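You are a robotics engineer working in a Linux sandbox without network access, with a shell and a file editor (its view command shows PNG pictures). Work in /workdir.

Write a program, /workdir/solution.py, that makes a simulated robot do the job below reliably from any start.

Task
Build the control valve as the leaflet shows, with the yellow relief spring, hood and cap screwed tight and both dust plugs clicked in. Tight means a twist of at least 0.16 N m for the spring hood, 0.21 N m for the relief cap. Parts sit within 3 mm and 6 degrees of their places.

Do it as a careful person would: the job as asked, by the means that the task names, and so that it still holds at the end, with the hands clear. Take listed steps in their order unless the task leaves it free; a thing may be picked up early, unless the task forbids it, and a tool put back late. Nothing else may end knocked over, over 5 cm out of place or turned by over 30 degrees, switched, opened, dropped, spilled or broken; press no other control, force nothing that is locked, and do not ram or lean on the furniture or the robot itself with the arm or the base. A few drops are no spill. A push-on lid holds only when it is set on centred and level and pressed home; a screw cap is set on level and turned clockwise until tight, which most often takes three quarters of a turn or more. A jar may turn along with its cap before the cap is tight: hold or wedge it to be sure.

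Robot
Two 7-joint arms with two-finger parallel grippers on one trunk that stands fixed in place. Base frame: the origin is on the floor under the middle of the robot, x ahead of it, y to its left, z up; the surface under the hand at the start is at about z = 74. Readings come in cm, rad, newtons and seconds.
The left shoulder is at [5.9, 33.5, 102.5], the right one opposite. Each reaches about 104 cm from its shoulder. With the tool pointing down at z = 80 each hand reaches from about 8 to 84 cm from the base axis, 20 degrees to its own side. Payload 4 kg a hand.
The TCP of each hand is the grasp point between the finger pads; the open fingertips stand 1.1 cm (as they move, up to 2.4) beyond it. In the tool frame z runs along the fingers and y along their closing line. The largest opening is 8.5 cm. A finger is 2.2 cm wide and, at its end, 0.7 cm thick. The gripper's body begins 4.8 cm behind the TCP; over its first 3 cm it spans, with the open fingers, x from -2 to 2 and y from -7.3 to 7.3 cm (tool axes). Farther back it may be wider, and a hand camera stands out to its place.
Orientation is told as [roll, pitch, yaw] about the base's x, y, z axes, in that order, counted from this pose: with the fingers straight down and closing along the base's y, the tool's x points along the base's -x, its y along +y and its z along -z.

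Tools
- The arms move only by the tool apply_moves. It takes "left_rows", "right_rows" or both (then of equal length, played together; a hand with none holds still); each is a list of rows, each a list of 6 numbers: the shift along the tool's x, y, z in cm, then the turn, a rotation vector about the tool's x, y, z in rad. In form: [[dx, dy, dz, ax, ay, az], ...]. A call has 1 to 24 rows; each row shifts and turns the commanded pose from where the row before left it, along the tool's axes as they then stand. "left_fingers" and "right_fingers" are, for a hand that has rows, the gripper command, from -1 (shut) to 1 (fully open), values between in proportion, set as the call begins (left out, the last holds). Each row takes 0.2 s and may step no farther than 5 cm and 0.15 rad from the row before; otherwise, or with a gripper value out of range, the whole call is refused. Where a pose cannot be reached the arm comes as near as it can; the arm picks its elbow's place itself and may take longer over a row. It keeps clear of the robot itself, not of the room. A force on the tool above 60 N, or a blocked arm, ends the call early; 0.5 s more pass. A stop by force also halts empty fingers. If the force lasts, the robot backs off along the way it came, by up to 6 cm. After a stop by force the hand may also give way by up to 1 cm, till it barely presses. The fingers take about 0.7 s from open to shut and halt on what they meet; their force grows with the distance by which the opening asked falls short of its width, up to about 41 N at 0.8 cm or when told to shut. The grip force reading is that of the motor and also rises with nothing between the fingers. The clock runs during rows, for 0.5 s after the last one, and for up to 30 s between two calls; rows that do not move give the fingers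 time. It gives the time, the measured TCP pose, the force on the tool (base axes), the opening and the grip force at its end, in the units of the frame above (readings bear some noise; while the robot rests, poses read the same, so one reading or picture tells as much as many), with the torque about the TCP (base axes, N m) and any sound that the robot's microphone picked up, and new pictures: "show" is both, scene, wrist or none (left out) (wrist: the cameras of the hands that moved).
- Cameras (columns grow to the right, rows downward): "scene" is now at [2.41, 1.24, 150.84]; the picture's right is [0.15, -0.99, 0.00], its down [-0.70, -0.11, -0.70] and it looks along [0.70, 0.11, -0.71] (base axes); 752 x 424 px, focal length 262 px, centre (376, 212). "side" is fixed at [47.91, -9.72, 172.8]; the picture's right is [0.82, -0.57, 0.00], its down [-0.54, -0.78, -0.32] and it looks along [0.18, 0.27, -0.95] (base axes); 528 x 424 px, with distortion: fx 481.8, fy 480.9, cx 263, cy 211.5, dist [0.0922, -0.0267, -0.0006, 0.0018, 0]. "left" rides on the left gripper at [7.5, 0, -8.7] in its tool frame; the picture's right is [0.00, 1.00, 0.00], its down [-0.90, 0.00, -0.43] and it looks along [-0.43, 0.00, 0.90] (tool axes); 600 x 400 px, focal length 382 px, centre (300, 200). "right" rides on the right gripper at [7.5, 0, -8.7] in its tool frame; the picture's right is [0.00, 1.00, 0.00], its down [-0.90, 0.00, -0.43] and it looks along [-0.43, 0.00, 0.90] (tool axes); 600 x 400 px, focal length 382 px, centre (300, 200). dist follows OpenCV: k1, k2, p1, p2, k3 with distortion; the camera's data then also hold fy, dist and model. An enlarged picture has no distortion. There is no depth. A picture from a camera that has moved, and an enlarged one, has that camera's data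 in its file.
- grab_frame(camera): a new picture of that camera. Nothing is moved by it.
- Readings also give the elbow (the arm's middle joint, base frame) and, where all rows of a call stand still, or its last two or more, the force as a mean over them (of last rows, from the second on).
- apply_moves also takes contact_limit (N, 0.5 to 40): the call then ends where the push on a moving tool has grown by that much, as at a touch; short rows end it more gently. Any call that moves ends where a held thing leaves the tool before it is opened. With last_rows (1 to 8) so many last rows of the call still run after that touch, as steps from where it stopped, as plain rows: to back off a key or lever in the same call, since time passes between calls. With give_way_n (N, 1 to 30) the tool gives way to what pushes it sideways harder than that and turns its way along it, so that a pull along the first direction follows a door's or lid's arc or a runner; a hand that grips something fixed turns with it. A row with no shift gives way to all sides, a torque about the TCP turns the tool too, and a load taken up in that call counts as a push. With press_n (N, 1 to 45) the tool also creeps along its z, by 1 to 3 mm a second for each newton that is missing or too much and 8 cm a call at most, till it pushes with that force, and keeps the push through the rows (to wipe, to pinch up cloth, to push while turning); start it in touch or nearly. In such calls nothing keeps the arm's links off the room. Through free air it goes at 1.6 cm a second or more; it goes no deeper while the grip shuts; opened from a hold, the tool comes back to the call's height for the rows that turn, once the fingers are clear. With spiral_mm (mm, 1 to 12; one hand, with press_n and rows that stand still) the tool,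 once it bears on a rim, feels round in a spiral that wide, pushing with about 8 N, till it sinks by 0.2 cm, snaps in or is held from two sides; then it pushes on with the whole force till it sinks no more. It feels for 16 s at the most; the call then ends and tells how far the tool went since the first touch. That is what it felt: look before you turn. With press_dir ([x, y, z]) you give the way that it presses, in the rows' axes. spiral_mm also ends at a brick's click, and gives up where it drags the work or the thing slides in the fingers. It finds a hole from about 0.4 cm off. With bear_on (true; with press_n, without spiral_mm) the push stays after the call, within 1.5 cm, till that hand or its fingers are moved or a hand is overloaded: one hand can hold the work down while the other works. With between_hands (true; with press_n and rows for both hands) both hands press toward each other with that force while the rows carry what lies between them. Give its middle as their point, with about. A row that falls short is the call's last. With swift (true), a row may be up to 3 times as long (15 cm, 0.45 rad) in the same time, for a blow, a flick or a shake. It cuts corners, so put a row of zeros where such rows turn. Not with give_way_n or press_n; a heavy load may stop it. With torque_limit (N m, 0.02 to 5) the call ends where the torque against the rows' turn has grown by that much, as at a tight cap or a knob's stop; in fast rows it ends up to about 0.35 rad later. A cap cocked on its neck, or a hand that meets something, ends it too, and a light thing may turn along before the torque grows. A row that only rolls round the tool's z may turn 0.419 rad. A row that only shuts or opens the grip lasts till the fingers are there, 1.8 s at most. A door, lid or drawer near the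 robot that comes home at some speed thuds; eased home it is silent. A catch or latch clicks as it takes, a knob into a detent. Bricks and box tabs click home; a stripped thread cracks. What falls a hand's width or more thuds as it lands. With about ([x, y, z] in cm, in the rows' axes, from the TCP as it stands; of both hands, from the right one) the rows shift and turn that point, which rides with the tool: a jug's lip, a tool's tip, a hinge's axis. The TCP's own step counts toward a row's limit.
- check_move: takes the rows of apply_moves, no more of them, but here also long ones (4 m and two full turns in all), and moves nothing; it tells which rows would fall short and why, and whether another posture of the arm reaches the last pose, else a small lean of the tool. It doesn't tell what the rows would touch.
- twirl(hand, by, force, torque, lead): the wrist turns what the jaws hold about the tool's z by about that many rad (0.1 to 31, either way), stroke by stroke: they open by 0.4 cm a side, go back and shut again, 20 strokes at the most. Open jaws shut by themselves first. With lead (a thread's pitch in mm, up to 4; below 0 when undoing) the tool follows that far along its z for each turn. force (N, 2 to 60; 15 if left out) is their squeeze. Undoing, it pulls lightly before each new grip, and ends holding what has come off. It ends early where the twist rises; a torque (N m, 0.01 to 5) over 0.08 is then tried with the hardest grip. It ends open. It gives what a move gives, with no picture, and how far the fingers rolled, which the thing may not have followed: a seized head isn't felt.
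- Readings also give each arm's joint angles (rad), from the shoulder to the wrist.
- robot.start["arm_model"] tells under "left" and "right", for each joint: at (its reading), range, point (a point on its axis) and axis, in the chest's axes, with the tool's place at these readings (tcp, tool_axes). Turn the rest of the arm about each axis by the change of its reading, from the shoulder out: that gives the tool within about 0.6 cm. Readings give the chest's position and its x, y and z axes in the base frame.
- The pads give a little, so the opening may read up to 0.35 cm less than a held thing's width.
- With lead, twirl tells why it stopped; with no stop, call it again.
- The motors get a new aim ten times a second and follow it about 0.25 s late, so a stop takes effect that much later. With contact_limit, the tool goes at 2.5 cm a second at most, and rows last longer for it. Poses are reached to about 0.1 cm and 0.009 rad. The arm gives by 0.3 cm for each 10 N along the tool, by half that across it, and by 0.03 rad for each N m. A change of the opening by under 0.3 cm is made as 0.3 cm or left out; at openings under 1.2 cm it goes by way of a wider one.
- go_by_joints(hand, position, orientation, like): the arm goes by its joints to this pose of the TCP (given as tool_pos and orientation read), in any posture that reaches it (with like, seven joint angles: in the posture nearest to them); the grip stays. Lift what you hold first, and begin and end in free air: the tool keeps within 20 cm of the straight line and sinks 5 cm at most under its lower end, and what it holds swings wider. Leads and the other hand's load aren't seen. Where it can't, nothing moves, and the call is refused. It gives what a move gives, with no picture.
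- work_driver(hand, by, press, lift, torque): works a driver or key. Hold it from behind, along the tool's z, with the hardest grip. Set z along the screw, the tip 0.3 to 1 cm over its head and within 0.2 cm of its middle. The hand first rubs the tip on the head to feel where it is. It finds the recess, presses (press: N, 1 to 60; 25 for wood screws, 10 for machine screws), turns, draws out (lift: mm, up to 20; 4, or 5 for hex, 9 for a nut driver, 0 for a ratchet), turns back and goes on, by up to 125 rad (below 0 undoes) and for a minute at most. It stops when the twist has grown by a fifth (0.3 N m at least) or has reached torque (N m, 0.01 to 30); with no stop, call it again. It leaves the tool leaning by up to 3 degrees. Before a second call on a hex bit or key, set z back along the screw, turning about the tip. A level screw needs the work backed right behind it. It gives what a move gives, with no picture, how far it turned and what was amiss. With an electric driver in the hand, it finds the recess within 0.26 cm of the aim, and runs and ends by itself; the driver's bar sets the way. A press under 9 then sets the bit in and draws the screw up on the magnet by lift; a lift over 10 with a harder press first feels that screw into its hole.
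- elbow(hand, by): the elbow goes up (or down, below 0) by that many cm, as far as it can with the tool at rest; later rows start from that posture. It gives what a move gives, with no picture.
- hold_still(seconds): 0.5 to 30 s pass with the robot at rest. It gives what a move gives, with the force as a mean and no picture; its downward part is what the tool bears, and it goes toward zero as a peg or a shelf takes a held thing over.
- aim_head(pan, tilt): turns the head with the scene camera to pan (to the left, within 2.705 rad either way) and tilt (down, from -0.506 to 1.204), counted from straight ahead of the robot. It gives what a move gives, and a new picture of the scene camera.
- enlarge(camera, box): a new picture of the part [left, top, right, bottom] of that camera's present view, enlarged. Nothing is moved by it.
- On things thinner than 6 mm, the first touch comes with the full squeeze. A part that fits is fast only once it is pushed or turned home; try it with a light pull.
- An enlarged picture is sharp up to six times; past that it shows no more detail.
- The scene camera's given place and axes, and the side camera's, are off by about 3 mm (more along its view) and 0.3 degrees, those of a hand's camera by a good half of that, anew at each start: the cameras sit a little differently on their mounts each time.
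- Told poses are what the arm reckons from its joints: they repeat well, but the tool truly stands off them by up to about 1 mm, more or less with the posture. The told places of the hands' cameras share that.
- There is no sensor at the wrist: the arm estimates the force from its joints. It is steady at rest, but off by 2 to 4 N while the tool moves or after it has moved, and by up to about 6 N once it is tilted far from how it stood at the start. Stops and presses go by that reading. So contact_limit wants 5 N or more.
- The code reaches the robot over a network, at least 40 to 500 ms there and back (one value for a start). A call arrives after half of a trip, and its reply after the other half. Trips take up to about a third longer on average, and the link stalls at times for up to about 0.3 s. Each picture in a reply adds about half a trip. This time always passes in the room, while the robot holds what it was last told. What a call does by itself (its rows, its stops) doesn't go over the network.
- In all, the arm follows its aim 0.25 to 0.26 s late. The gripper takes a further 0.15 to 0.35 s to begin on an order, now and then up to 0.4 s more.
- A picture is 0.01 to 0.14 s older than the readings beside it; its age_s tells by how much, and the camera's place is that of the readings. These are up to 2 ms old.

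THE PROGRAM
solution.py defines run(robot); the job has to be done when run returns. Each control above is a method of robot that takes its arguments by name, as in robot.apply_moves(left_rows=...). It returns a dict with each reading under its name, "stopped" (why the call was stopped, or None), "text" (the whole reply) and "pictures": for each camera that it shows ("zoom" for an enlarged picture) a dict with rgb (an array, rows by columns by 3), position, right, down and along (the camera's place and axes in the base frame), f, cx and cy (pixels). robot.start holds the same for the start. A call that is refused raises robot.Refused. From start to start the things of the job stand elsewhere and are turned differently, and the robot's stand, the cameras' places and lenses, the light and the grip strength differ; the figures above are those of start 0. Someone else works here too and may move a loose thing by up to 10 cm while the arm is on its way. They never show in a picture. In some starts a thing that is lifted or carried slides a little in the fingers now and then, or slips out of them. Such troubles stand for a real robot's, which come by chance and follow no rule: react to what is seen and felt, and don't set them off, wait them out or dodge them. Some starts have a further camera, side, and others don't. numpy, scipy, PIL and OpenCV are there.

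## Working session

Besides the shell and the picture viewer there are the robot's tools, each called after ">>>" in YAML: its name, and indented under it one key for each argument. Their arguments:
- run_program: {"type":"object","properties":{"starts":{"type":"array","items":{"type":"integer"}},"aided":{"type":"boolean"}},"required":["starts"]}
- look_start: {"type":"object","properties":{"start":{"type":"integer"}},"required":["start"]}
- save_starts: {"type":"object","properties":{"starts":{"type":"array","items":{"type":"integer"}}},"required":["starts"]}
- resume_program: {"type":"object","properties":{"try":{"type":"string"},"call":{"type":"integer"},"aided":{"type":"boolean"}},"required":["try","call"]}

Start 0 reads:
t: 0.0
left_tool_pos: [41.89, 18.92, 109.83]
left_orientation: [0.0, 0.0, 0.0]
left_wrist_force: [0.0, 0.0, 0.0]
left_moment: [0.0, 0.0, 0.0]
left_width: 8.53
left_gripper_force: 0.0
left_joint angles: [-0.124, 0.225, -0.634, 1.48, 0.133, 1.48, 2.632]
left_elbow: [14.88, 34.8, 143.59]
right_tool_pos: [44.79, -10.59, 106.07]
right_orientation: [0.002, -0.002, -0.002]
right_wrist_force: [0.0, 0.0, 0.0]
right_moment: [0.0, 0.0, 0.0]
right_width: 8.53
right_gripper_force: 0.1
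right_joint angles: [0.213, 0.372, -0.457, 1.393, 0.162, 1.414, 2.471]
right_elbow: [20.8, -30.4, 141.79]
chest position: [0.01, 0.02, 102.49]
chest axes: [[1.0, -0.0002, 0.0], [0.0002, 1.0, 0.0], [0.0, 0.0, 1.0]]
head pan, tilt: [0.154, 0.791]
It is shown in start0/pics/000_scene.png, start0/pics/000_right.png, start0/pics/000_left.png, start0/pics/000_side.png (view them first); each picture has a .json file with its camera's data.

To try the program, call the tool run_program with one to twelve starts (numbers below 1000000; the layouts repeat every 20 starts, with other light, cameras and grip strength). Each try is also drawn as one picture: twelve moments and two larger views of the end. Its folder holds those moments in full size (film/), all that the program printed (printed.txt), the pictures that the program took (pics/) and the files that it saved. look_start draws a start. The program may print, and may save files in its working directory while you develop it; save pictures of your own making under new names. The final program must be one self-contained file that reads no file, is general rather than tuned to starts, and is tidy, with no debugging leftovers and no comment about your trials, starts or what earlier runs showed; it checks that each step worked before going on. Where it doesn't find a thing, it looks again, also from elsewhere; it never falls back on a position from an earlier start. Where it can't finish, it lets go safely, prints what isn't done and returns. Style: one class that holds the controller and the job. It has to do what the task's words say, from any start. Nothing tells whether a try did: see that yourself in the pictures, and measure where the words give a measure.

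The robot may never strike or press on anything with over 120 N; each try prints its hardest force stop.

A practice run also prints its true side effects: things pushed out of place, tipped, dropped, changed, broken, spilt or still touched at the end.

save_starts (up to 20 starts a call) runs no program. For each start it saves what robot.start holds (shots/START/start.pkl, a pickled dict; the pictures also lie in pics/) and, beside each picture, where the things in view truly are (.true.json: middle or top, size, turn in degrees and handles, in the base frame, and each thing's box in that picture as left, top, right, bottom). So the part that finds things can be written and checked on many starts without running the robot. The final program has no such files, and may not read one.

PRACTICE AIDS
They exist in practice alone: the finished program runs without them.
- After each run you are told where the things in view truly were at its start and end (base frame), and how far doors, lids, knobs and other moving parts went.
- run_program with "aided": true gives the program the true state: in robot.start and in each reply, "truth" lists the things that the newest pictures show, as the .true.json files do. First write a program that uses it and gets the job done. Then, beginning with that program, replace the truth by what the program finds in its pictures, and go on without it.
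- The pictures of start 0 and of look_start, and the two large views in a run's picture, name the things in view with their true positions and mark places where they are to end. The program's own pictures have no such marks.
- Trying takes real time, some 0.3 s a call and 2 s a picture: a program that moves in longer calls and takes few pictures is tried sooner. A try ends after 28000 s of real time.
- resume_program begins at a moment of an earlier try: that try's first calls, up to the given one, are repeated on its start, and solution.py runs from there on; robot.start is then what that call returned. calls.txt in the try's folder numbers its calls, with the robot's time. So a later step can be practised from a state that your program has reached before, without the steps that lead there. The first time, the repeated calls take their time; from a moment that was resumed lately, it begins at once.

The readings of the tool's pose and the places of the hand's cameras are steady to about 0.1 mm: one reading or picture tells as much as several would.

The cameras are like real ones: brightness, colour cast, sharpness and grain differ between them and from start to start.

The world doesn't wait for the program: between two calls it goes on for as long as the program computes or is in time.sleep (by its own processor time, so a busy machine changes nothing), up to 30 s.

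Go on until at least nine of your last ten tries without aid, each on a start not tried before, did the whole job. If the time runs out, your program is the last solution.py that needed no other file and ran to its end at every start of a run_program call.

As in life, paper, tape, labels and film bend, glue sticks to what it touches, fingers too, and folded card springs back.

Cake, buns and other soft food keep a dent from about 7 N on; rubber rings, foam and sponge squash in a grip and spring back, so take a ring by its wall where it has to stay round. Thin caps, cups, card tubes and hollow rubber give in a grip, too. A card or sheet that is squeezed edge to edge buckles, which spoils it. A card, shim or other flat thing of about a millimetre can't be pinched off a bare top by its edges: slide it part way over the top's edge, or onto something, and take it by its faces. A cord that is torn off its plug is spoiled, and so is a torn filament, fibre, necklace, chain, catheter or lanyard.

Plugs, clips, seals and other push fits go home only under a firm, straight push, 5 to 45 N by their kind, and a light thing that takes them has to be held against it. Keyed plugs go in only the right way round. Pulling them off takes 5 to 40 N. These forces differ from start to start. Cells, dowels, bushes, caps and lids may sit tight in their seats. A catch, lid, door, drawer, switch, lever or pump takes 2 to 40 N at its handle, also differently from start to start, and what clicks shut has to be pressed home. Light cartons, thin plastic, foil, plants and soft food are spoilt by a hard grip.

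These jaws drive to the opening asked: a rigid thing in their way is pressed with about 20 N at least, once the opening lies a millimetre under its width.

```bash
cd /workdir && ls -laR . | head -50 && cat start0/pics/*.json | head -300
```

```text
.:
total 16
drwxr-xr-x  4 agent agent 4096 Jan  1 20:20 .
drwxr-xr-x 22 root  root  4096 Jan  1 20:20 ..
drwxr-xr-x  2 agent agent 4096 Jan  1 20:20 pics
drwxr-xr-x  3 agent agent 4096 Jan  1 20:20 start0

./pics:
total 8
drwxr-xr-x 2 agent agent 4096 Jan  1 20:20 .
drwxr-xr-x 4 agent agent 4096 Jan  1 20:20 ..

./start0:
total 12
drwxr-xr-x 3 agent agent 4096 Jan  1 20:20 .
drwxr-xr-x 4 agent agent 4096 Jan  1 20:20 ..
drwxr-xr-x 2 agent agent 4096 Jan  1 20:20 pics

./start0/pics:
total 1380
drwxr-xr-x 2 agent agent   4096 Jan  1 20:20 .
drwxr-xr-x 3 agent agent   4096 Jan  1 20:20 ..
-rw-r--r-- 1 agent agent    195 Jan  1  1970 000_left.json
-rw-r--r-- 1 agent agent 306012 Jan  1  1970 000_left.png
-rw-r--r-- 1 agent agent    196 Jan  1  1970 000_right.json
-rw-r--r-- 1 agent agent 286589 Jan  1  1970 000_right.png
-rw-r--r-- 1 agent agent    193 Jan  1  1970 000_scene.json
-rw-r--r-- 1 agent agent 497621 Jan  1  1970 000_scene.png
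-rw-r--r-- 1 agent agent    273 Jan  1  1970 000_side.json
-rw-r--r-- 1 agent agent 290939 Jan  1  1970 000_side.png
{"position": [34.33, 19.05, 118.49], "right": [-0.0018, 1.0, -0.0013], "down": [0.9033, 0.0022, 0.4289], "along": [0.4289, -0.0004, -0.9033], "f": 382.4, "cx": 300.0, "cy": 200.0, "age_s": 0.033}{"position": [37.28, -10.66, 114.75], "right": [-0.0003, 1.0, -0.0009], "down": [0.9026, 0.0006, 0.4304], "along": [0.4304, -0.0007, -0.9026], "f": 382.4, "cx": 300.0, "cy": 200.0, "age_s": 0.052}{"position": [2.41, 1.24, 150.84], "right": [0.1535, -0.9881, 0.0], "down": [-0.7022, -0.1091, -0.7036], "along": [0.6952, 0.108, -0.7106], "f": 261.5, "cx": 376.0, "cy": 212.0, "age_s": 0.047}{"position": [47.91, -9.72, 172.8], "right": [0.8236, -0.5672, 0.0], "down": [-0.5366, -0.7791, -0.3241], "along": [0.1838, 0.2669, -0.946], "f": 481.8, "cx": 263.0, "cy": 211.5, "fy": 480.9, "dist": [0.0922, -0.0267, -0.0006, 0.0018, 0], "model": "radial", "age_s": 0.029}
```

View /workdir/start0/pics/000_scene.png

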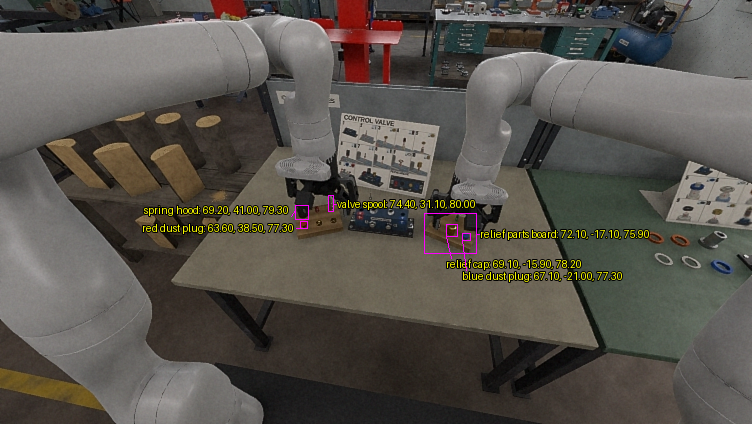

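View /workdir/start0/pics/000_right.png

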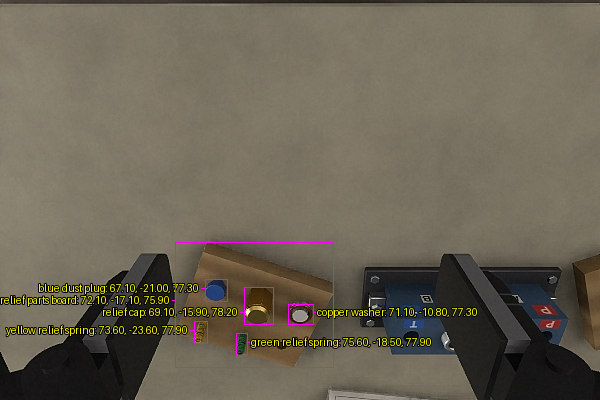

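View /workdir/start0/pics/000_left.png

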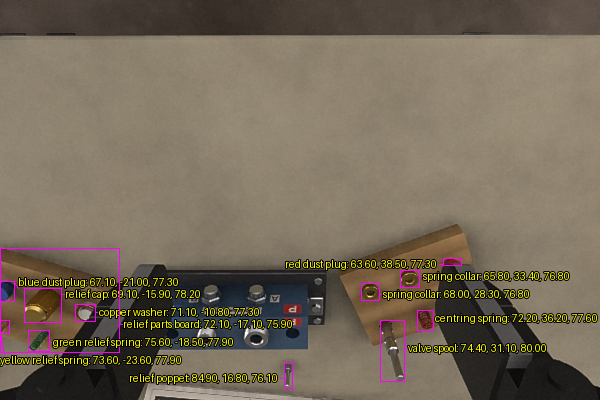

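View /workdir/start0/pics/000_side.png

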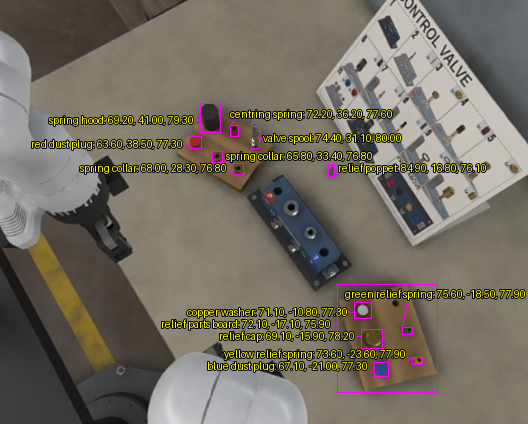

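>>> save_starts:
  starts: [0,1,2,3,4,5,6,7,8,9,10,11,12,13,14,15,16,17,18,19]

```text
shots/0: start.pkl, pics/000_scene.true.json, pics/000_right.true.json, pics/000_left.true.json, pics/000_side.true.json
shots/1: start.pkl, pics/000_scene.true.json, pics/000_right.true.json, pics/000_left.true.json, pics/000_side.true.json
shots/2: start.pkl, pics/000_scene.true.json, pics/000_right.true.json, pics/000_left.true.json, pics/000_side.true.json
shots/3: start.pkl, pics/000_scene.true.json, pics/000_right.true.json, pics/000_left.true.json, pics/000_side.true.json
shots/4: start.pkl, pics/000_scene.true.json, pics/000_right.true.json, pics/000_left.true.json, pics/000_side.true.json
shots/5: start.pkl, pics/000_scene.true.json, pics/000_right.true.json, pics/000_left.true.json, pics/000_side.true.json
shots/6: start.pkl, pics/000_scene.true.json, pics/000_right.true.json, pics/000_left.true.json, pics/000_side.true.json
shots/7: start.pkl, pics/000_scene.true.json, pics/000_right.true.json, pics/000_left.true.json, pics/000_side.true.json
shots/8: start.pkl, pics/000_scene.true.json, pics/000_right.true.json, pics/000_left.true.json, pics/000_side.true.json
shots/9: start.pkl, pics/000_scene.true.json, pics/000_right.true.json, pics/000_left.true.json, pics/000_side.true.json
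shots/10: start.pkl, pics/000_scene.true.json, pics/000_right.true.json, pics/000_left.true.json, pics/000_side.true.json
shots/11: start.pkl, pics/000_scene.true.json, pics/000_right.true.json, pics/000_left.true.json, pics/000_side.true.json
shots/12: start.pkl, pics/000_scene.true.json, pics/000_right.true.json, pics/000_left.true.json, pics/000_side.true.json
shots/13: start.pkl, pics/000_scene.true.json, pics/000_right.true.json, pics/000_left.true.json, pics/000_side.true.json
shots/14: start.pkl, pics/000_scene.true.json, pics/000_right.true.json, pics/000_left.true.json, pics/000_side.true.json
shots/15: start.pkl, pics/000_scene.true.json, pics/000_right.true.json, pics/000_left.true.json, pics/000_side.true.json
shots/16: start.pkl, pics/000_scene.true.json, pics/000_right.true.json, pics/000_left.true.json, pics/000_side.true.json
shots/17: start.pkl, pics/000_scene.true.json, pics/000_right.true.json, pics/000_left.true.json, pics/000_side.true.json
shots/18: start.pkl, pics/000_scene.true.json, pics/000_right.true.json, pics/000_left.true.json, pics/000_side.true.json
shots/19: start.pkl, pics/000_scene.true.json, pics/000_right.true.json, pics/000_left.true.json, pics/000_side.true.json
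```

```bash
cd /workdir && nproc && free -g && python3 -V && python3 -c "import cv2, scipy, numpy; print(cv2.__version__, scipy.__version__, numpy.__version__)"; pip list 2>/dev/null | head -50
```

```text
2
               total        used        free      shared  buff/cache   available
Mem:               3           0           3           0           0           3
Swap:              0           0           0
Python 3.13.15
4.12.0 1.16.1 2.3.5
```

```bash
cd /workdir && ls shots/0 shots/0/pics; cat shots/0/pics/000_side.true.json; echo; python3 -c "
import pickle,pprint
s=pickle.load(open('shots/0/start.pkl','rb'))
for k,v in s.items():
    if k=='pictures':
        for c,p in v.items(): print(c,{a:(b if a!='rgb' else b.shape) for a,b in p.items()})
    else: print(k, v)
"
```

```text
shots/0:
pics
start.pkl

shots/0/pics:
000_left.json
000_left.png
000_left.true.json
000_right.json
000_right.png
000_right.true.json
000_scene.json
000_scene.png
000_scene.true.json
000_side.json
000_side.png
000_side.true.json
{"time_s": 0.0, "things": [{"name": "valve spool", "centre": [74.4, 31.1, 80.0], "size": [1.6, 1.6, 11.0], "yaw": -66.0, "tilt": 0, "foot_top_z": [74.5, 85.5], "box": [251, 123, 259, 148]}, {"name": "spring collar", "centre": [68.0, 28.3, 76.8], "size": [2.3, 2.3, 0.8], "yaw": -66.0, "tilt": 0, "foot_top_z": [76.4, 77.2], "box": [233, 163, 243, 174]}, {"name": "centring spring", "centre": [72.2, 36.2, 77.6], "size": [1.7, 1.6, 2.4], "yaw": -66.0, "tilt": 0, "foot_top_z": [76.4, 78.8], "box": [230, 125, 238, 136]}, {"name": "spring collar", "centre": [65.8, 33.4, 76.8], "size": [2.3, 2.3, 0.8], "yaw": -66.0, "tilt": 0, "foot_top_z": [76.4, 77.2], "box": [212, 151, 222, 162]}, {"name": "relief poppet", "centre": [84.9, 16.8, 76.1], "size": [1.2, 1.2, 4.2], "yaw":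 -176.0, "tilt": 0, "foot_top_z": [74.0, 78.2], "box": [328, 164, 334, 176]}, {"name": "yellow relief spring", "centre": [73.6, -23.6, 77.9], "size": [1.1, 1.1, 3.0], "yaw": -112.0, "tilt": 0, "foot_top_z": [76.4, 79.4], "box": [412, 357, 422, 364]}, {"name": "copper washer", "centre": [71.1, -10.8, 77.3], "size": [3.1, 3.1, 0.3], "yaw": -112.0, "tilt": 0, "foot_top_z": [77.2, 77.5], "box": [354, 302, 371, 318]}, {"name": "spring hood", "centre": [69.2, 41.0, 79.3], "size": [3.7, 3.7, 5.8], "yaw": -66.0, "tilt": 0, "foot_top_z": [76.4, 82.2], "box": [200, 103, 220, 132]}, {"name": "relief cap", "centre": [69.1, -15.9, 78.2], "size": [2.9, 3.3, 3.7], "yaw": -112.0, "tilt": 0, "foot_top_z": [76.4, 80.1], "box": [361, 329, 382, 348]}, {"name": "red dust plug", "centre": [63.6, 38.5, 77.3], "size": [2.4, 2.4, 1.9], "yaw": -66.0, "tilt": 0, "foot_top_z": [76.4, 78.3], "box": [189, 136, 201, 148]}, {"name": "blue dust plug", "centre": [67.1, -21.0, 77.3], "size": [2.4, 2.4, 1.9], "yaw": -112.0, "tilt": 0, "foot_top_z": [76.4, 78.3], "box": [374, 362, 388, 376]}, {"name": "relief parts board", "centre": [72.1, -17.1, 75.9], "size": [17.0, 14.0, 3.8], "yaw": -112.0, "tilt": 0, "foot_top_z": [74.0, 77.8], "box": [337, 284, 437, 392]}, {"name": "green relief spring", "centre": [75.6, -18.5, 77.9], "size": [1.1, 1.1, 3.0], "yaw": -112.0, "tilt": 0, "foot_top_z": [76.4, 79.4], "box": [402, 327, 412, 334]}]}
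stopped None
text t: 0.0
left_tool_pos: [41.89, 18.92, 109.83]
left_orientation: [0.0, 0.0, 0.0]
left_wrist_force: [0.0, 0.0, 0.0]
left_moment: [0.0, 0.0, 0.0]
left_width: 8.53
left_gripper_force: 0.0
left_joint angles: [-0.124, 0.225, -0.634, 1.48, 0.133, 1.48, 2.632]
left_elbow: [14.88, 34.8, 143.59]
right_tool_pos: [44.79, -10.59, 106.07]
right_orientation: [0.002, -0.002, -0.002]
right_wrist_force: [0.0, 0.0, 0.0]
right_moment: [0.0, 0.0, 0.0]
right_width: 8.53
right_gripper_force: 0.1
right_joint angles: [0.213, 0.372, -0.457, 1.393, 0.162, 1.414, 2.471]
right_elbow: [20.8, -30.4, 141.79]
chest position: [0.01, 0.02, 102.49]
chest axes: [[1.0, -0.0002, 0.0], [0.0002, 1.0, 0.0], [0.0, 0.0, 1.0]]
head pan, tilt: [0.154, 0.791]
t 0.0
left_tool_pos [41.89, 18.92, 109.83]
left_orientation [0.0, 0.0, 0.0]
left_wrist_force [0.0, 0.0, 0.0]
left_moment [0.0, 0.0, 0.0]
left_width 8.53
left_gripper_force 0.0
left_joint angles [-0.124, 0.225, -0.634, 1.48, 0.133, 1.48, 2.632]
left_elbow [14.88, 34.8, 143.59]
right_tool_pos [44.79, -10.59, 106.07]
right_orientation [0.002, -0.002, -0.002]
right_wrist_force [0.0, 0.0, 0.0]
right_moment [0.0, 0.0, 0.0]
right_width 8.53
right_gripper_force 0.1
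right_joint angles [0.213, 0.372, -0.457, 1.393, 0.162, 1.414, 2.471]
right_elbow [20.8, -30.4, 141.79]
chest position [0.01, 0.02, 102.49]
chest axes [[1.0, -0.0002, 0.0], [0.0002, 1.0, 0.0], [0.0, 0.0, 1.0]]
head pan, tilt [0.154, 0.791]
scene {'position': array([  2.41,   1.24, 150.84]), 'right': array([ 0.1535, -0.9881,  0.    ]), 'down': array([-0.7022, -0.1091, -0.7036]), 'along': array([ 0.6952,  0.108 , -0.7106]), 'f': 261.5, 'cx': 376.0, 'cy': 212.0, 'age_s': 0.047, 'rgb': (424, 752, 3)}
right {'position': array([ 37.28, -10.66, 114.75]), 'right': array([-3.e-04,  1.e+00, -9.e-04]), 'down': array([9.026e-01, 6.000e-04, 4.304e-01]), 'along': array([ 4.304e-01, -7.000e-04, -9.026e-01]), 'f': 382.4, 'cx': 300.0, 'cy': 200.0, 'age_s': 0.052, 'rgb': (400, 600, 3)}
left {'position': array([ 34.33,  19.05, 118.49]), 'right': array([-0.0018,  1.    , -0.0013]), 'down': array([0.9033, 0.0022, 0.4289]), 'along': array([ 4.289e-01, -4.000e-04, -9.033e-01]), 'f': 382.4, 'cx': 300.0, 'cy': 200.0, 'age_s': 0.033, 'rgb': (400, 600, 3)}
side {'position': array([ 47.91,  -9.72, 172.8 ]), 'right': array([ 0.8236, -0.5672,  0.    ]), 'down': array([-0.5366, -0.7791, -0.3241]), 'along': array([ 0.1838,  0.2669, -0.946 ]), 'f': 481.8, 'cx': 263.0, 'cy': 211.5, 'fy': 480.9, 'dist': array([ 0.0922, -0.0267, -0.0006,  0.0018,  0.    ]), 'model': 'radial', 'age_s': 0.029, 'rgb': (424, 528, 3)}
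arm_model {'left': {'at': [-0.12392, 0.22532, -0.63286, 1.48074, 0.13317, 1.47934, 2.63283], 'range': [[-3.05433, 3.05433], [-2.19911, 2.19911], [-3.05433, 3.05433], [0.03491, 2.53073], [-3.05433, 3.05433], [-2.04204, 2.04204], [-3.05433, 3.05433]], 'point': [[6.0, 33.0, -12.84], [5.93, 33.53, 0.0], [10.52, 34.75, 20.51], [14.88, 34.77, 41.1], [32.71, 24.11, 39.27], [41.91, 18.95, 38.3], [41.9, 18.94, 21.55]], 'axis': [[0.0, 0.0, -1.0], [-0.1237, 0.9923, 0.0], [0.2217, 0.0276, 0.9747], [0.4723, 0.8715, -0.1322], [0.8696, -0.4852, -0.0917], [0.4872, 0.8733, 0.0], [-0.0004, 0.0002, -1.0]], 'slides': [False, False, False, False, False, False, False], 'tcp': [41.89, 18.94, 7.35], 'tool_axes': [[-1.0, 0.0001, 0.0004], [0.0001, 1.0, 0.0002], [-0.0004, 0.0002, -1.0]]}, 'right': {'at': [0.2138, 0.37106, -0.45693, 1.3926, 0.16266, 1.41354, 2.47121], 'range': [[-3.05433, 3.05433], [-2.19911, 2.19911], [-3.05433, 3.05433], [0.03491, 2.53073], [-3.05433, 3.05433], [-2.04204, 2.04204], [-3.05433, 3.05433]], 'point': [[6.0, -33.0, -12.84], [6.11, -33.53, 0.0], [13.71, -32.53, 19.61], [20.78, -30.41, 39.31], [36.56, -17.14, 36.18], [44.76, -10.64, 34.54], [44.77, -10.61, 17.79]], 'axis': [[0.0, 0.0, 1.0], [-0.2121, 0.9772, 0.0], [-0.3544, -0.0769, -0.9319], [-0.5921, 0.7898, 0.16], [-0.7751, -0.6125, 0.1551], [-0.62, 0.7846, 0.0], [-0.0013, -0.0009, 1.0]], 'slides': [False, False, False, False, False, False, False], 'tcp': [44.79, -10.59, 3.59], 'tool_axes': [[-1.0, 0.0015, -0.0013], [0.0015, 1.0, 0.0009], [0.0013, 0.0009, -1.0]]}}
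```

```bash
cd /workdir && cat > solution.py <<'EOF'
import numpy as np
from PIL import Image
def run(robot):
    print([m for m in dir(robot) if not m.startswith('_')])
    r = robot.enlarge(camera='scene', box=[325,105,450,205])
    print(r['text'])
    print(r.keys())
    r = robot.enlarge(camera='scene', box=[335,110,395,160])
    r = robot.enlarge(camera='scene', box=[385,115,445,165])
    r = robot.enlarge(camera='scene', box=[330,150,390,200])
    r = robot.enlarge(camera='scene', box=[380,155,440,205])
    r = robot.enlarge(camera='side', box=[310,0,528,250])
    r = robot.enlarge(camera='side', box=[170,90,350,300])
EOF
```

```text
(no output)
```

>>> run_program:
  starts: [0]
  aided: true

```text
start 0: the program ran to its end; ended at 2 s after 7 calls; force stops 0; side effects: none; picture: runs/002_start0/film.png
truly, at the start (base frame, cm): valve spool middle [74.4, 31.1, 80.0], turned -66.0 degrees; spring collar middle [68.0, 28.3, 76.8], turned -66.0 degrees; centring spring middle [72.2, 36.2, 77.6], turned -66.0 degrees; spring collar middle [65.8, 33.4, 76.8], turned -66.0 degrees; relief poppet middle [84.9, 16.8, 76.1], turned -176.0 degrees; yellow relief spring middle [73.6, -23.6, 77.9], turned -112.0 degrees; copper washer middle [71.1, -10.8, 77.3], turned -112.0 degrees; spring hood middle [69.2, 41.0, 79.3], turned -66.0 degrees; relief cap middle [69.1, -15.9, 78.2], turned -112.0 degrees; red dust plug middle [63.6, 38.5, 77.3], turned -66.0 degrees; blue dust plug middle [67.1, -21.0, 77.3], turned -112.0 degrees; relief parts board middle [72.1, -17.1, 75.9], turned -112.0 degrees; green relief spring middle [75.6, -18.5, 77.9], turned -112.0 degrees
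truly, at the end (base frame, cm): valve spool middle [74.4, 31.1, 80.0], turned -66.0 degrees; spring collar middle [68.0, 28.3, 76.8], turned -66.0 degrees; centring spring middle [72.2, 36.2, 77.6], turned -66.0 degrees; spring collar middle [65.8, 33.4, 76.8], turned -66.0 degrees; relief poppet middle [84.9, 16.8, 76.1], turned -176.0 degrees; yellow relief spring middle [73.6, -23.6, 77.9], turned -112.0 degrees; copper washer middle [71.1, -10.8, 77.3], turned -112.0 degrees; spring hood middle [69.2, 41.0, 79.3], turned -66.0 degrees; relief cap middle [69.1, -15.9, 78.2], turned -112.0 degrees; red dust plug middle [63.6, 38.5, 77.3], turned -66.0 degrees; blue dust plug middle [67.1, -21.0, 77.3], turned -112.0 degrees; relief parts board middle [72.1, -17.1, 75.9], turned -112.0 degrees; green relief spring middle [75.6, -18.5, 77.9], turned -112.0 degrees
['Refused', 'start']
4.24 times; it has an f, cx and cy of its own
dict_keys(['stopped', 'text', '4.24 times; it has an f, cx and cy of its own', 'truth', 'pictures'])
```

```bash
cd /workdir && ls -R runs/002_start0; cat runs/002_start0/calls.txt; cat runs/002_start0/pics/001*.json; python3 -c "
from PIL import Image
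import glob
for f in sorted(glob.glob('runs/002_start0/pics/*.png')): print(f, Image.open(f).size)"
```

```text
runs/002_start0:
calls.txt
film
film.png
pics
printed.txt
solution.py

runs/002_start0/film:
00_0s.png
01_0s.png
02_0s.png
03_0s.png
04_0s.png
05_0s.png
06_2s.png
07_2s.png
08_2s.png
09_2s.png
10_2s.png
11_2s.png

runs/002_start0/pics:
000_left.json
000_left.png
000_right.json
000_right.png
000_scene.json
000_scene.png
000_side.json
000_side.png
001_zoom.json
001_zoom.png
002_zoom.json
002_zoom.png
003_zoom.json
003_zoom.png
004_zoom.json
004_zoom.png
005_zoom.json
005_zoom.png
006_zoom.json
006_zoom.png
007_zoom.json
007_zoom.png
1 0.1 s enlarge
2 0.4 s enlarge
3 0.7 s enlarge
4 1.0 s enlarge
5 1.2 s enlarge
6 1.5 s enlarge
7 1.8 s enlarge
{"position": [2.41, 1.25, 150.84], "right": [0.1537, -0.9881, 0.0], "down": [-0.7022, -0.1093, -0.7036], "along": [0.6952, 0.1082, -0.7106], "f": 1108.9, "cx": 327.2, "cy": 453.7, "age_s": 0.054}runs/002_start0/pics/000_left.png (600, 400)
runs/002_start0/pics/000_right.png (600, 400)
runs/002_start0/pics/000_scene.png (752, 424)
runs/002_start0/pics/000_side.png (528, 424)
runs/002_start0/pics/001_zoom.png (752, 424)
runs/002_start0/pics/002_zoom.png (752, 424)
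runs/002_start0/pics/003_zoom.png (752, 424)
runs/002_start0/pics/004_zoom.png (752, 424)
runs/002_start0/pics/005_zoom.png (752, 424)
runs/002_start0/pics/006_zoom.png (528, 425)
runs/002_start0/pics/007_zoom.png (528, 425)
```

View /workdir/runs/002_start0/pics/001_zoom.png

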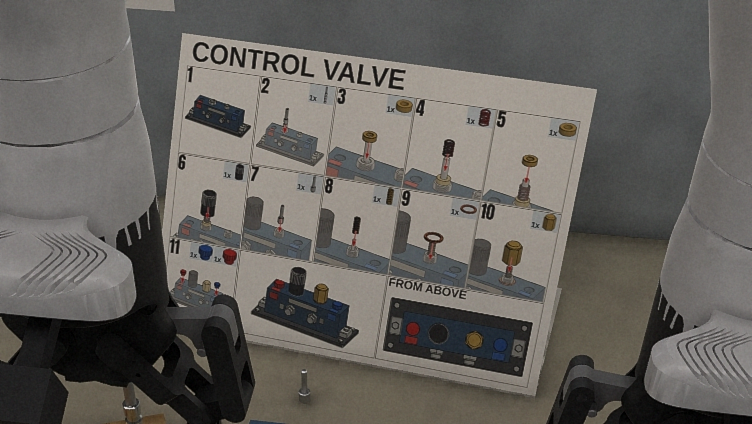

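View /workdir/runs/002_start0/pics/002_zoom.png

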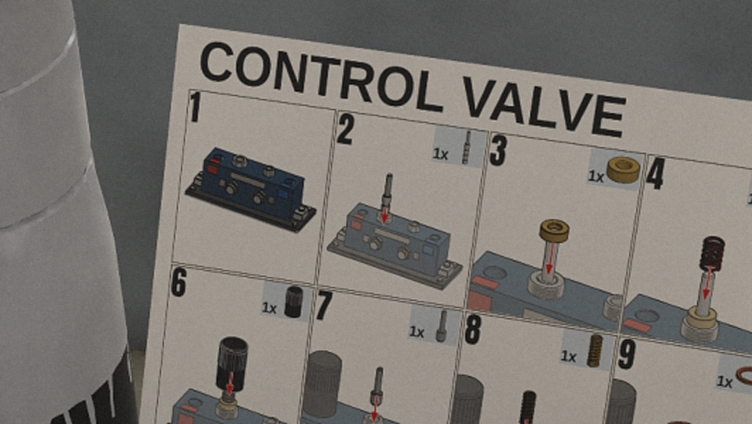

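View /workdir/runs/002_start0/pics/007_zoom.png

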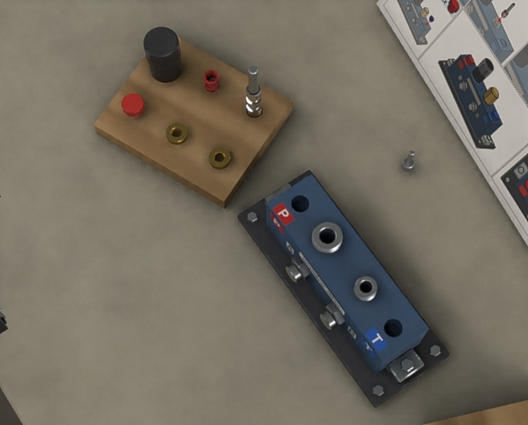

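View /workdir/runs/002_start0/film.png

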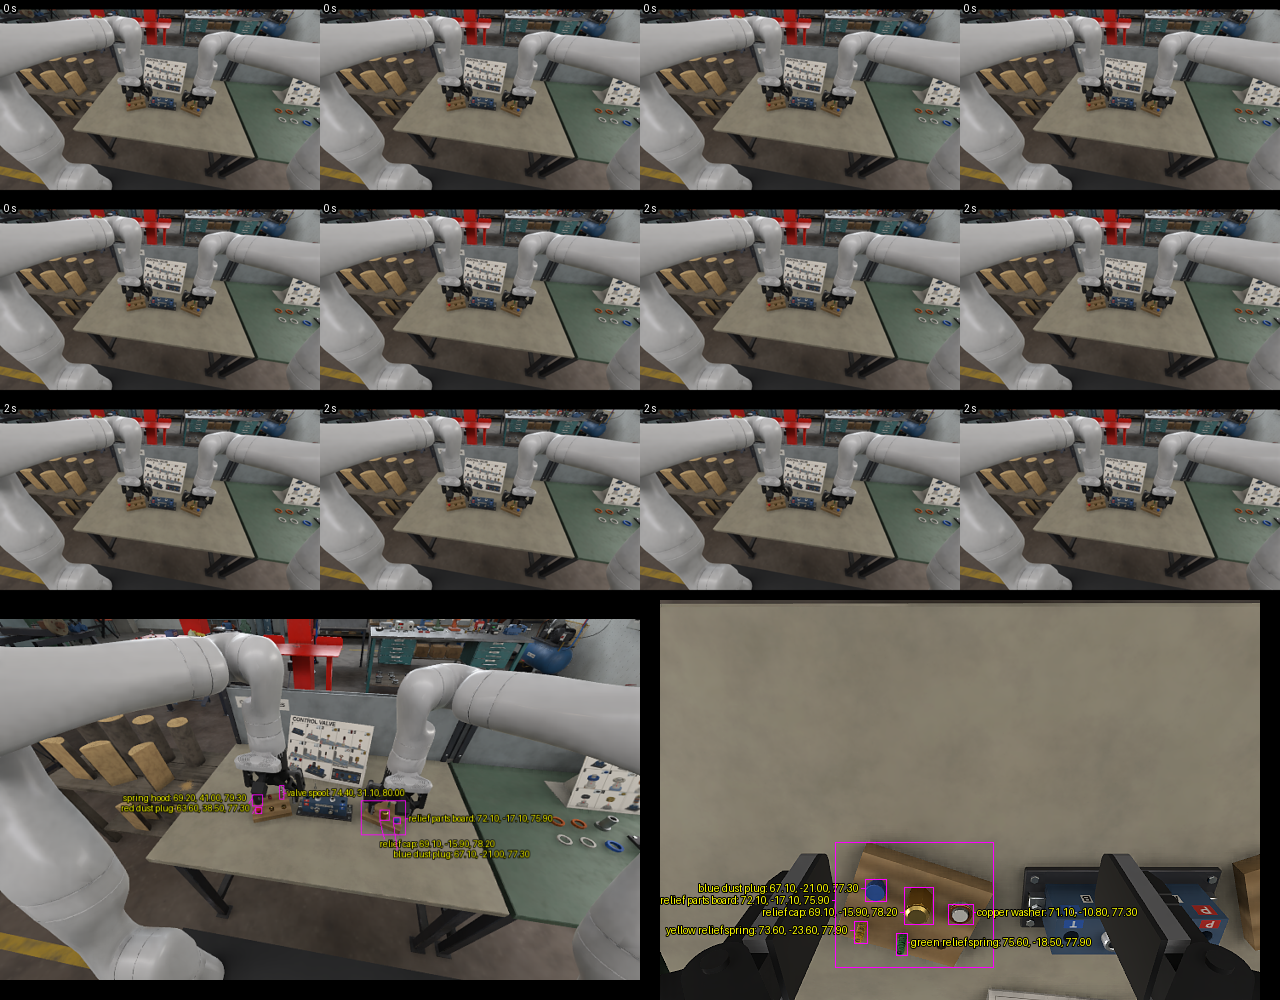

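```bash
cd /workdir && cat > truth.py <<'EOF'
import json,glob,pickle
import numpy as np
def truth(s):
    d={}
    for f in sorted(glob.glob(f'shots/{s}/pics/*.true.json')):
        for t in json.load(open(f))['things']:
            d[(t['name'],tuple(t['centre']))]=t
    return list(d.values())
if __name__=='__main__':
  for s in range(20):
    st=pickle.load(open(f'shots/{s}/start.pkl','rb'))
    print('---',s,list(st['pictures']),st['left_tool_pos'],st['right_tool_pos'],st['chest position'],st['head pan, tilt'])
    for t in sorted(truth(s),key=lambda t:t['name']):
        print('   ',t['name'],t['centre'],t['size'],t['yaw'],t['tilt'],t['foot_top_z'], {k:v for k,v in t.items() if k not in('name','centre','size','yaw','tilt','foot_top_z','box')})
EOF
python3 truth.py | head -150
```

```text
--- 0 ['scene', 'right', 'left', 'side'] [41.89, 18.92, 109.83] [44.79, -10.59, 106.07] [0.01, 0.02, 102.49] [0.154, 0.791]
    blue dust plug [67.1, -21.0, 77.3] [2.4, 2.4, 1.9] -112.0 0 [76.4, 78.3] {}
    centring spring [72.2, 36.2, 77.6] [1.7, 1.6, 2.4] -66.0 0 [76.4, 78.8] {}
    copper washer [71.1, -10.8, 77.3] [3.1, 3.1, 0.3] -112.0 0 [77.2, 77.5] {}
    green relief spring [75.6, -18.5, 77.9] [1.1, 1.1, 3.0] -112.0 0 [76.4, 79.4] {}
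    red dust plug [63.6, 38.5, 77.3] [2.4, 2.4, 1.9] -66.0 0 [76.4, 78.3] {}
    relief cap [69.1, -15.9, 78.2] [2.9, 3.3, 3.7] -112.0 0 [76.4, 80.1] {}
    relief parts board [72.1, -17.1, 75.9] [17.0, 14.0, 3.8] -112.0 0 [74.0, 77.8] {}
    relief poppet [84.9, 16.8, 76.1] [1.2, 1.2, 4.2] -176.0 0 [74.0, 78.2] {}
    spring collar [68.0, 28.3, 76.8] [2.3, 2.3, 0.8] -66.0 0 [76.4, 77.2] {}
    spring collar [65.8, 33.4, 76.8] [2.3, 2.3, 0.8] -66.0 0 [76.4, 77.2] {}
    spring hood [69.2, 41.0, 79.3] [3.7, 3.7, 5.8] -66.0 0 [76.4, 82.2] {}
    valve spool [74.4, 31.1, 80.0] [1.6, 1.6, 11.0] -66.0 0 [74.5, 85.5] {}
    yellow relief spring [73.6, -23.6, 77.9] [1.1, 1.1, 3.0] -112.0 0 [76.4, 79.4] {}
--- 1 ['scene', 'right', 'left', 'side'] [49.75, 21.81, 101.88] [31.56, -56.51, 107.29] [0.0, -0.0, 102.47] [0.045, 0.745]
    blue dust plug [68.8, -24.9, 77.3] [2.4, 2.4, 1.9] -98.0 0 [76.4, 78.3] {}
    centring spring [73.5, 32.7, 77.6] [1.7, 1.6, 2.4] -79.0 0 [76.4, 78.8] {}
    copper washer [70.4, -14.1, 77.3] [3.1, 3.1, 0.3] -98.0 0 [77.2, 77.5] {}
    red dust plug [65.6, 36.9, 77.3] [2.4, 2.4, 1.9] -79.0 0 [76.4, 78.3] {}
    relief cap [69.6, -19.5, 78.2] [2.9, 3.3, 3.7] -98.0 0 [76.4, 80.1] {}
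    relief poppet [84.9, 3.9, 76.1] [1.2, 1.2, 4.2] 92.0 0 [74.0, 78.2] {}
    spool parts board [69.8, 32.0, 75.8] [17.0, 14.0, 3.6] -79.0 0 [74.0, 77.6] {}
    spring collar [67.6, 26.0, 76.8] [2.3, 2.3, 0.8] -79.0 0 [76.4, 77.2] {}
    spring collar [66.6, 31.4, 76.8] [2.3, 2.3, 0.8] -79.0 0 [76.4, 77.2] {}
    spring hood [71.7, 38.1, 79.3] [3.7, 3.7, 5.8] -79.0 0 [76.4, 82.2] {}
    valve spool [74.5, 27.3, 80.0] [1.6, 1.6, 11.0] -79.0 0 [74.5, 85.5] {}
    yellow relief spring [75.8, -25.9, 77.9] [1.1, 1.1, 3.0] -98.0 0 [76.4, 79.4] {}
--- 2 ['scene', 'right', 'left', 'side'] [51.9, 16.14, 104.04] [47.38, -26.6, 104.39] [-0.02, -0.0, 102.48] [0.031, 0.773]
    blue dust plug [67.4, -33.9, 77.3] [2.4, 2.4, 1.9] -77.0 0 [76.4, 78.3] {}
    centring spring [67.5, 29.6, 77.6] [1.7, 1.6, 2.4] -55.0 0 [76.4, 78.8] {}
    copper washer [64.9, -23.2, 77.3] [3.1, 3.1, 0.3] -77.0 0 [77.2, 77.5] {}
    green relief spring [73.0, -27.0, 77.9] [1.1, 1.1, 3.0] -77.0 0 [76.4, 79.4] {}
    red dust plug [58.5, 30.2, 77.3] [2.4, 2.4, 1.9] -55.0 0 [76.4, 78.3] {}
    relief cap [66.1, -28.6, 78.2] [2.9, 3.3, 3.7] -77.0 0 [76.4, 80.1] {}
    relief parts board [69.3, -27.9, 75.9] [17.0, 14.0, 3.8] -77.0 0 [74.0, 77.8] {}
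    relief poppet [77.8, 5.7, 76.1] [1.2, 1.2, 4.2] 153.0 0 [74.0, 78.2] {}
    spool parts board [64.4, 27.4, 75.8] [17.0, 14.0, 3.6] -55.0 0 [74.0, 77.6] {}
    spring collar [65.0, 21.1, 76.8] [2.3, 2.3, 0.8] -55.0 0 [76.4, 77.2] {}
    spring collar [61.8, 25.6, 76.8] [2.3, 2.3, 0.8] -55.0 0 [76.4, 77.2] {}
    spring hood [63.6, 33.7, 79.3] [3.7, 3.7, 5.8] -55.0 0 [76.4, 82.2] {}
    valve spool [70.7, 25.1, 80.0] [1.6, 1.6, 11.0] -55.0 0 [74.5, 85.5] {}
    yellow relief spring [74.2, -32.4, 77.9] [1.1, 1.1, 3.0] -77.0 0 [76.4, 79.4] {}
--- 3 ['scene', 'right', 'left', 'side'] [44.92, 9.87, 104.72] [45.39, -29.9, 105.11] [-0.01, 0.02, 102.48] [0.061, 0.808]
    blue dust plug [67.8, -33.3, 77.3] [2.4, 2.4, 1.9] -112.0 0 [76.4, 78.3] {}
    centring spring [68.9, 26.4, 77.6] [1.7, 1.6, 2.4] -57.0 0 [76.4, 78.8] {}
    copper washer [71.9, -23.1, 77.3] [3.1, 3.1, 0.3] -112.0 0 [77.2, 77.5] {}
    green relief spring [76.3, -30.9, 77.9] [1.1, 1.1, 3.0] -112.0 0 [76.4, 79.4] {}
    red dust plug [59.9, 27.2, 77.3] [2.4, 2.4, 1.9] -57.0 0 [76.4, 78.3] {}
    relief cap [69.9, -28.2, 78.2] [2.9, 3.3, 3.7] -112.0 0 [76.4, 80.1] {}
    relief parts board [72.8, -29.5, 75.9] [17.0, 14.0, 3.8] -112.0 0 [74.0, 77.8] {}
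    relief poppet [70.2, -9.7, 76.1] [1.2, 1.2, 4.2] -106.0 0 [74.0, 78.2] {}
    spool parts board [65.7, 24.3, 75.8] [17.0, 14.0, 3.6] -57.0 0 [74.0, 77.6] {}
    spring collar [66.0, 18.0, 76.8] [2.3, 2.3, 0.8] -57.0 0 [76.4, 77.2] {}
    spring collar [63.0, 22.6, 76.8] [2.3, 2.3, 0.8] -57.0 0 [76.4, 77.2] {}
    spring hood [65.1, 30.6, 79.3] [3.7, 3.7, 5.8] -57.0 0 [76.4, 82.2] {}
    valve spool [71.9, 21.8, 80.0] [1.6, 1.6, 11.0] -57.0 0 [74.5, 85.5] {}
    yellow relief spring [74.3, -36.0, 77.9] [1.1, 1.1, 3.0] -112.0 0 [76.4, 79.4] {}
--- 4 ['scene', 'right', 'left', 'side'] [42.83, 16.69, 110.1] [49.49, -22.5, 101.97] [0.01, -0.01, 102.47] [0.024, 0.859]
    blue dust plug [54.8, -23.5, 77.3] [2.4, 2.4, 1.9] -103.0 0 [76.4, 78.3] {}
    centring spring [69.5, 31.1, 77.6] [1.7, 1.6, 2.4] -61.0 0 [76.4, 78.8] {}
    copper washer [57.3, -12.7, 77.3] [3.1, 3.1, 0.3] -103.0 0 [77.2, 77.5] {}
    green relief spring [62.9, -19.7, 77.9] [1.1, 1.1, 3.0] -103.0 0 [76.4, 79.4] {}
    red dust plug [60.7, 32.6, 77.3] [2.4, 2.4, 1.9] -61.0 0 [76.4, 78.3] {}
    relief cap [56.1, -18.1, 78.2] [2.9, 3.3, 3.7] -103.0 0 [76.4, 80.1] {}
    relief parts board [59.2, -18.8, 75.9] [17.0, 14.0, 3.8] -103.0 0 [74.0, 77.8] {}
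    relief poppet [53.9, -8.2, 76.1] [1.2, 1.2, 4.2] 141.0 0 [74.0, 78.2] {}
    spool parts board [66.2, 29.3, 75.8] [17.0, 14.0, 3.6] -61.0 0 [74.0, 77.6] {}
    spring collar [66.1, 22.9, 76.8] [2.3, 2.3, 0.8] -61.0 0 [76.4, 77.2] {}
    spring collar [63.4, 27.7, 76.8] [2.3, 2.3, 0.8] -61.0 0 [76.4, 77.2] {}
    spring hood [66.1, 35.6, 79.3] [3.7, 3.7, 5.8] -61.0 0 [76.4, 82.2] {}
    valve spool [72.2, 26.4, 80.0] [1.6, 1.6, 11.0] -61.0 0 [74.5, 85.5] {}
    yellow relief spring [61.6, -25.1, 77.9] [1.1, 1.1, 3.0] -103.0 0 [76.4, 79.4] {}
--- 5 ['scene', 'right', 'left', 'side'] [43.92, 13.67, 111.16] [42.59, -17.41, 107.62] [0.01, 0.01, 102.47] [-0.007, 0.843]
    blue dust plug [66.2, -30.6, 77.3] [2.4, 2.4, 1.9] -71.0 0 [76.4, 78.3] {}
    centring spring [69.6, 34.5, 77.6] [1.7, 1.6, 2.4] -86.0 0 [76.4, 78.8] {}
    copper washer [62.7, -20.2, 77.3] [3.1, 3.1, 0.3] -71.0 0 [77.2, 77.5] {}
    green relief spring [71.1, -23.1, 77.9] [1.1, 1.1, 3.0] -71.0 0 [76.4, 79.4] {}
    red dust plug [62.3, 39.6, 77.3] [2.4, 2.4, 1.9] -86.0 0 [76.4, 78.3] {}
    relief cap [64.4, -25.4, 78.2] [2.9, 3.3, 3.7] -71.0 0 [76.4, 80.1] {}
    relief parts board [67.5, -24.3, 75.9] [17.0, 14.0, 3.8] -71.0 0 [74.0, 77.8] {}
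    relief poppet [60.2, 7.1, 76.1] [1.2, 1.2, 4.2] -142.0 0 [74.0, 78.2] {}
    spring collar [63.0, 28.5, 76.8] [2.3, 2.3, 0.8] -86.0 0 [76.4, 77.2] {}
    spring collar [62.6, 34.0, 76.8] [2.3, 2.3, 0.8] -86.0 0 [76.4, 77.2] {}
    spring hood [68.5, 40.0, 79.3] [3.7, 3.7, 5.8] -86.0 0 [76.4, 82.2] {}
    valve spool [70.0, 29.0, 80.0] [1.6, 1.6, 11.0] -86.0 0 [74.5, 85.5] {}
    yellow relief spring [72.8, -28.3, 77.9] [1.1, 1.1, 3.0] -71.0 0 [76.4, 79.4] {}
--- 6 ['scene', 'right', 'left', 'side'] [43.2, 15.79, 108.4] [46.25, -28.48, 101.77] [0.01, 0.01, 102.48] [0.012, 1.014]
    blue dust plug [70.8, -30.1, 77.3] [2.4, 2.4, 1.9] -90.0 0 [76.4, 78.3] {}
    centring spring [68.3, 30.8, 77.6] [1.7, 1.6, 2.4] -70.0 0 [76.4, 78.8] {}
    copper washer [70.8, -19.1, 77.3] [3.1, 3.1, 0.3] -90.0 0 [77.2, 77.5] {}
    green relief spring [77.8, -24.6, 77.9] [1.1, 1.1, 3.0] -90.0 0 [76.4, 79.4] {}
    red dust plug [59.8, 33.6, 77.3] [2.4, 2.4, 1.9] -70.0 0 [76.4, 78.3] {}
    relief cap [70.8, -24.6, 78.2] [2.9, 3.3, 3.7] -90.0 0 [76.4, 80.1] {}
    relief parts board [74.0, -24.6, 75.9] [17.0, 14.0, 3.8] -90.0 0 [74.0, 77.8] {}
    relief poppet [62.6, -18.0, 76.1] [1.2, 1.2, 4.2] 21.0 0 [74.0, 78.2] {}
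    spool parts board [64.7, 29.5, 75.8] [17.0, 14.0, 3.6] -70.0 0 [74.0, 77.6] {}
    spring collar [63.6, 23.2, 76.8] [2.3, 2.3, 0.8] -70.0 0 [76.4, 77.2] {}
    spring collar [61.7, 28.4, 76.8] [2.3, 2.3, 0.8] -70.0 0 [76.4, 77.2] {}
    spring hood [65.6, 35.7, 79.3] [3.7, 3.7, 5.8] -70.0 0 [76.4, 82.2] {}
    valve spool [70.2, 25.6, 80.0] [1.6, 1.6, 11.0] -70.0 0 [74.5, 85.5] {}
    yellow relief spring [77.8, -30.1, 77.9] [1.1, 1.1, 3.0] -90.0 0 [76.4, 79.4] {}
--- 7 ['scene', 'right', 'left', 'side'] [51.2, 18.06, 103.07] [49.59, -22.25, 102.56] [-0.01, -0.0, 102.47] [-0.072, 0.876]
    blue dust plug [73.7, -24.7, 77.3] [2.4, 2.4, 1.9] -89.0 0 [76.4, 78.3] {}
    centring spring [61.8, 22.2, 77.6] [1.7, 1.6, 2.4] -110.0 0 [76.4, 78.8] {}
    copper washer [73.6, -13.7, 77.3] [3.1, 3.1, 0.3] -89.0 0 [77.2, 77.5] {}
    green relief spring [80.7, -19.1, 77.9] [1.1, 1.1, 3.0] -89.0 0 [76.4, 79.4] {}
    red dust plug [57.1, 29.8, 77.3] [2.4, 2.4, 1.9] -110.0 0 [76.4, 78.3] {}
    relief cap [73.7, -19.2, 78.2] [2.9, 3.3, 3.7] -89.0 0 [76.4, 80.1] {}
    relief parts board [76.9, -19.2, 75.9] [17.0, 14.0, 3.8] -89.0 0 [74.0, 77.8] {}
    relief poppet [58.9, -25.5, 76.1] [1.2, 1.2, 4.2] 115.0 0 [74.0, 78.2] {}
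    spool parts board [58.2, 23.5, 75.8] [17.0, 14.0, 3.6] -110.0 0 [74.0, 77.6] {}
    spring collar [53.3, 19.4, 76.8] [2.3, 2.3, 0.8] -110.0 0 [76.4, 77.2] {}
    spring collar [55.2, 24.6, 76.8] [2.3, 2.3, 0.8] -110.0 0 [76.4, 77.2] {}
    spring hood [62.9, 27.7, 79.3] [3.7, 3.7, 5.8] -110.0 0 [76.4, 82.2] {}
    valve spool [59.9, 17.0, 80.0] [1.6, 1.6, 11.0] -110.0 0 [74.5, 85.5] {}
    yellow relief spring [80.7, -24.6, 77.9] [1.1, 1.1, 3.0] -89.0 0 [76.4, 79.4] {}
--- 8 ['scene', 'right', 'left', 'side'] [51.2, 18.24, 101.71] [47.63, -26.26, 105.02] [-0.0, -0.01, 102.49] [0.047, 0.819]
    blue dust plug [58.6, -28.2, 77.3] [2.4, 2.4, 1.9] -91.0 0 [76.4, 78.3] {}
    centring spring [74.1, 36.0, 77.6] [1.7, 1.6, 2.4] -73.0 0 [76.4, 78.8] {}
    copper washer [58.7, -17.2, 77.3] [3.1, 3.1, 0.3] -91.0 0 [77.2, 77.5] {}
    green relief spring [65.6, -22.8, 77.9] [1.1, 1.1, 3.0] -91.0 0 [76.4, 79.4] {}
    red dust plug [65.8, 39.4, 77.3] [2.4, 2.4, 1.9] -73.0 0 [76.4, 78.3] {}
    relief cap [58.6, -22.7, 78.2] [2.9, 3.3, 3.7] -91.0 0 [76.4, 80.1] {}
    relief parts board [61.8, -22.7, 75.9] [17.0, 14.0, 3.8] -91.0 0 [74.0, 77.8] {}
    relief poppet [67.4, -6.2, 77.1] [1.2, 1.2, 4.2] 81.0 0 [75.0, 79.2] {}
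    spool parts board [70.5, 35.0, 75.8] [17.0, 14.0, 3.6] -73.0 0 [74.0, 77.6] {}
    spring collar [69.0, 28.8, 76.8] [2.3, 2.3, 0.8] -73.0 0 [76.4, 77.2] {}
    spring collar [67.4, 34.1, 76.8] [2.3, 2.3, 0.8] -73.0 0 [76.4, 77.2] {}
    spring hood [71.8, 41.2, 79.3] [3.7, 3.7, 5.8] -73.0 0 [76.4, 82.2] {}
    valve spool [75.7, 30.8, 80.0] [1.6, 1.6, 11.0] -73.0 0 [74.5, 85.5] {}
    yellow relief spring [65.6, -28.3, 77.9] [1.1, 1.1, 3.0] -91.0 0 [76.4, 79.4] {}
--- 9 ['scene', 'right', 'left', 'side'] [50.14, 20.97, 103.75] [48.85, -23.85, 104.1] [0.01, 0.01, 102.49] [0.056, 0.808]
    blue dust plug [71.3, -26.6, 77.3] [2.4, 2.4, 1.9] -96.0 0 [76.4, 78.3] {}
    centring spring [71.1, 34.3, 77.6] [1.7, 1.6, 2.4] -77.0 0 [76.4, 78.8] {}
    copper washer [72.5, -15.7, 77.3] [3.1, 3.1, 0.3] -96.0 0 [77.2, 77.5] {}
    green relief spring [78.8, -21.9, 77.9] [1.1, 1.1, 3.0] -96.0 0 [76.4, 79.4] {}
    red dust plug [63.0, 38.2, 77.3] [2.4, 2.4, 1.9] -77.0 0 [76.4, 78.3] {}
    relief cap [71.9, -21.1, 78.2] [2.9, 3.3, 3.7] -96.0 0 [76.4, 80.1] {}
    relief parts board [75.1, -21.5, 75.9] [17.0, 14.0, 3.8] -96.0 0 [74.0, 77.8] {}
    relief poppet [73.5, -6.3, 77.1] [1.2, 1.2, 4.2] -26.0 0 [75.0, 79.2] {}
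    spool parts board [67.4, 33.4, 75.8] [17.0, 14.0, 3.6] -77.0 0 [74.0, 77.6] {}
    spring collar [65.6, 27.3, 76.8] [2.3, 2.3, 0.8] -77.0 0 [76.4, 77.2] {}
    spring collar [64.3, 32.7, 76.8] [2.3, 2.3, 0.8] -77.0 0 [76.4, 77.2] {}
    spring hood [69.1, 39.6, 79.3] [3.7, 3.7, 5.8] -77.0 0 [76.4, 82.2] {}
    valve spool [72.4, 28.9, 80.0] [1.6, 1.6, 11.0] -77.0 0 [74.5, 85.5] {}
    yellow relief spring [78.2, -27.4, 77.9] [1.1, 1.1, 3.0] -96.0 0 [76.4, 79.4] {}
--- 10 ['scene', 'right', 'left', 'side'] [42.55, 17.31, 111.82] [42.89, -16.42, 111.01] [-0.01, -0.0, 102.49] [0.267, 0.852]
    blue dust plug [63.1, -19.5, 77.3] [2.4, 2.4, 1.9] -88.0 0 [76.4, 78.3] {}
    centring spring [70.1, 39.6, 77.6] [1.7, 1.6, 2.4] -119.0 0 [76.4, 78.8] {}
    copper washer [62.7, -8.5, 77.3] [3.1, 3.1, 0.3] -88.0 0 [77.2, 77.5] {}
```

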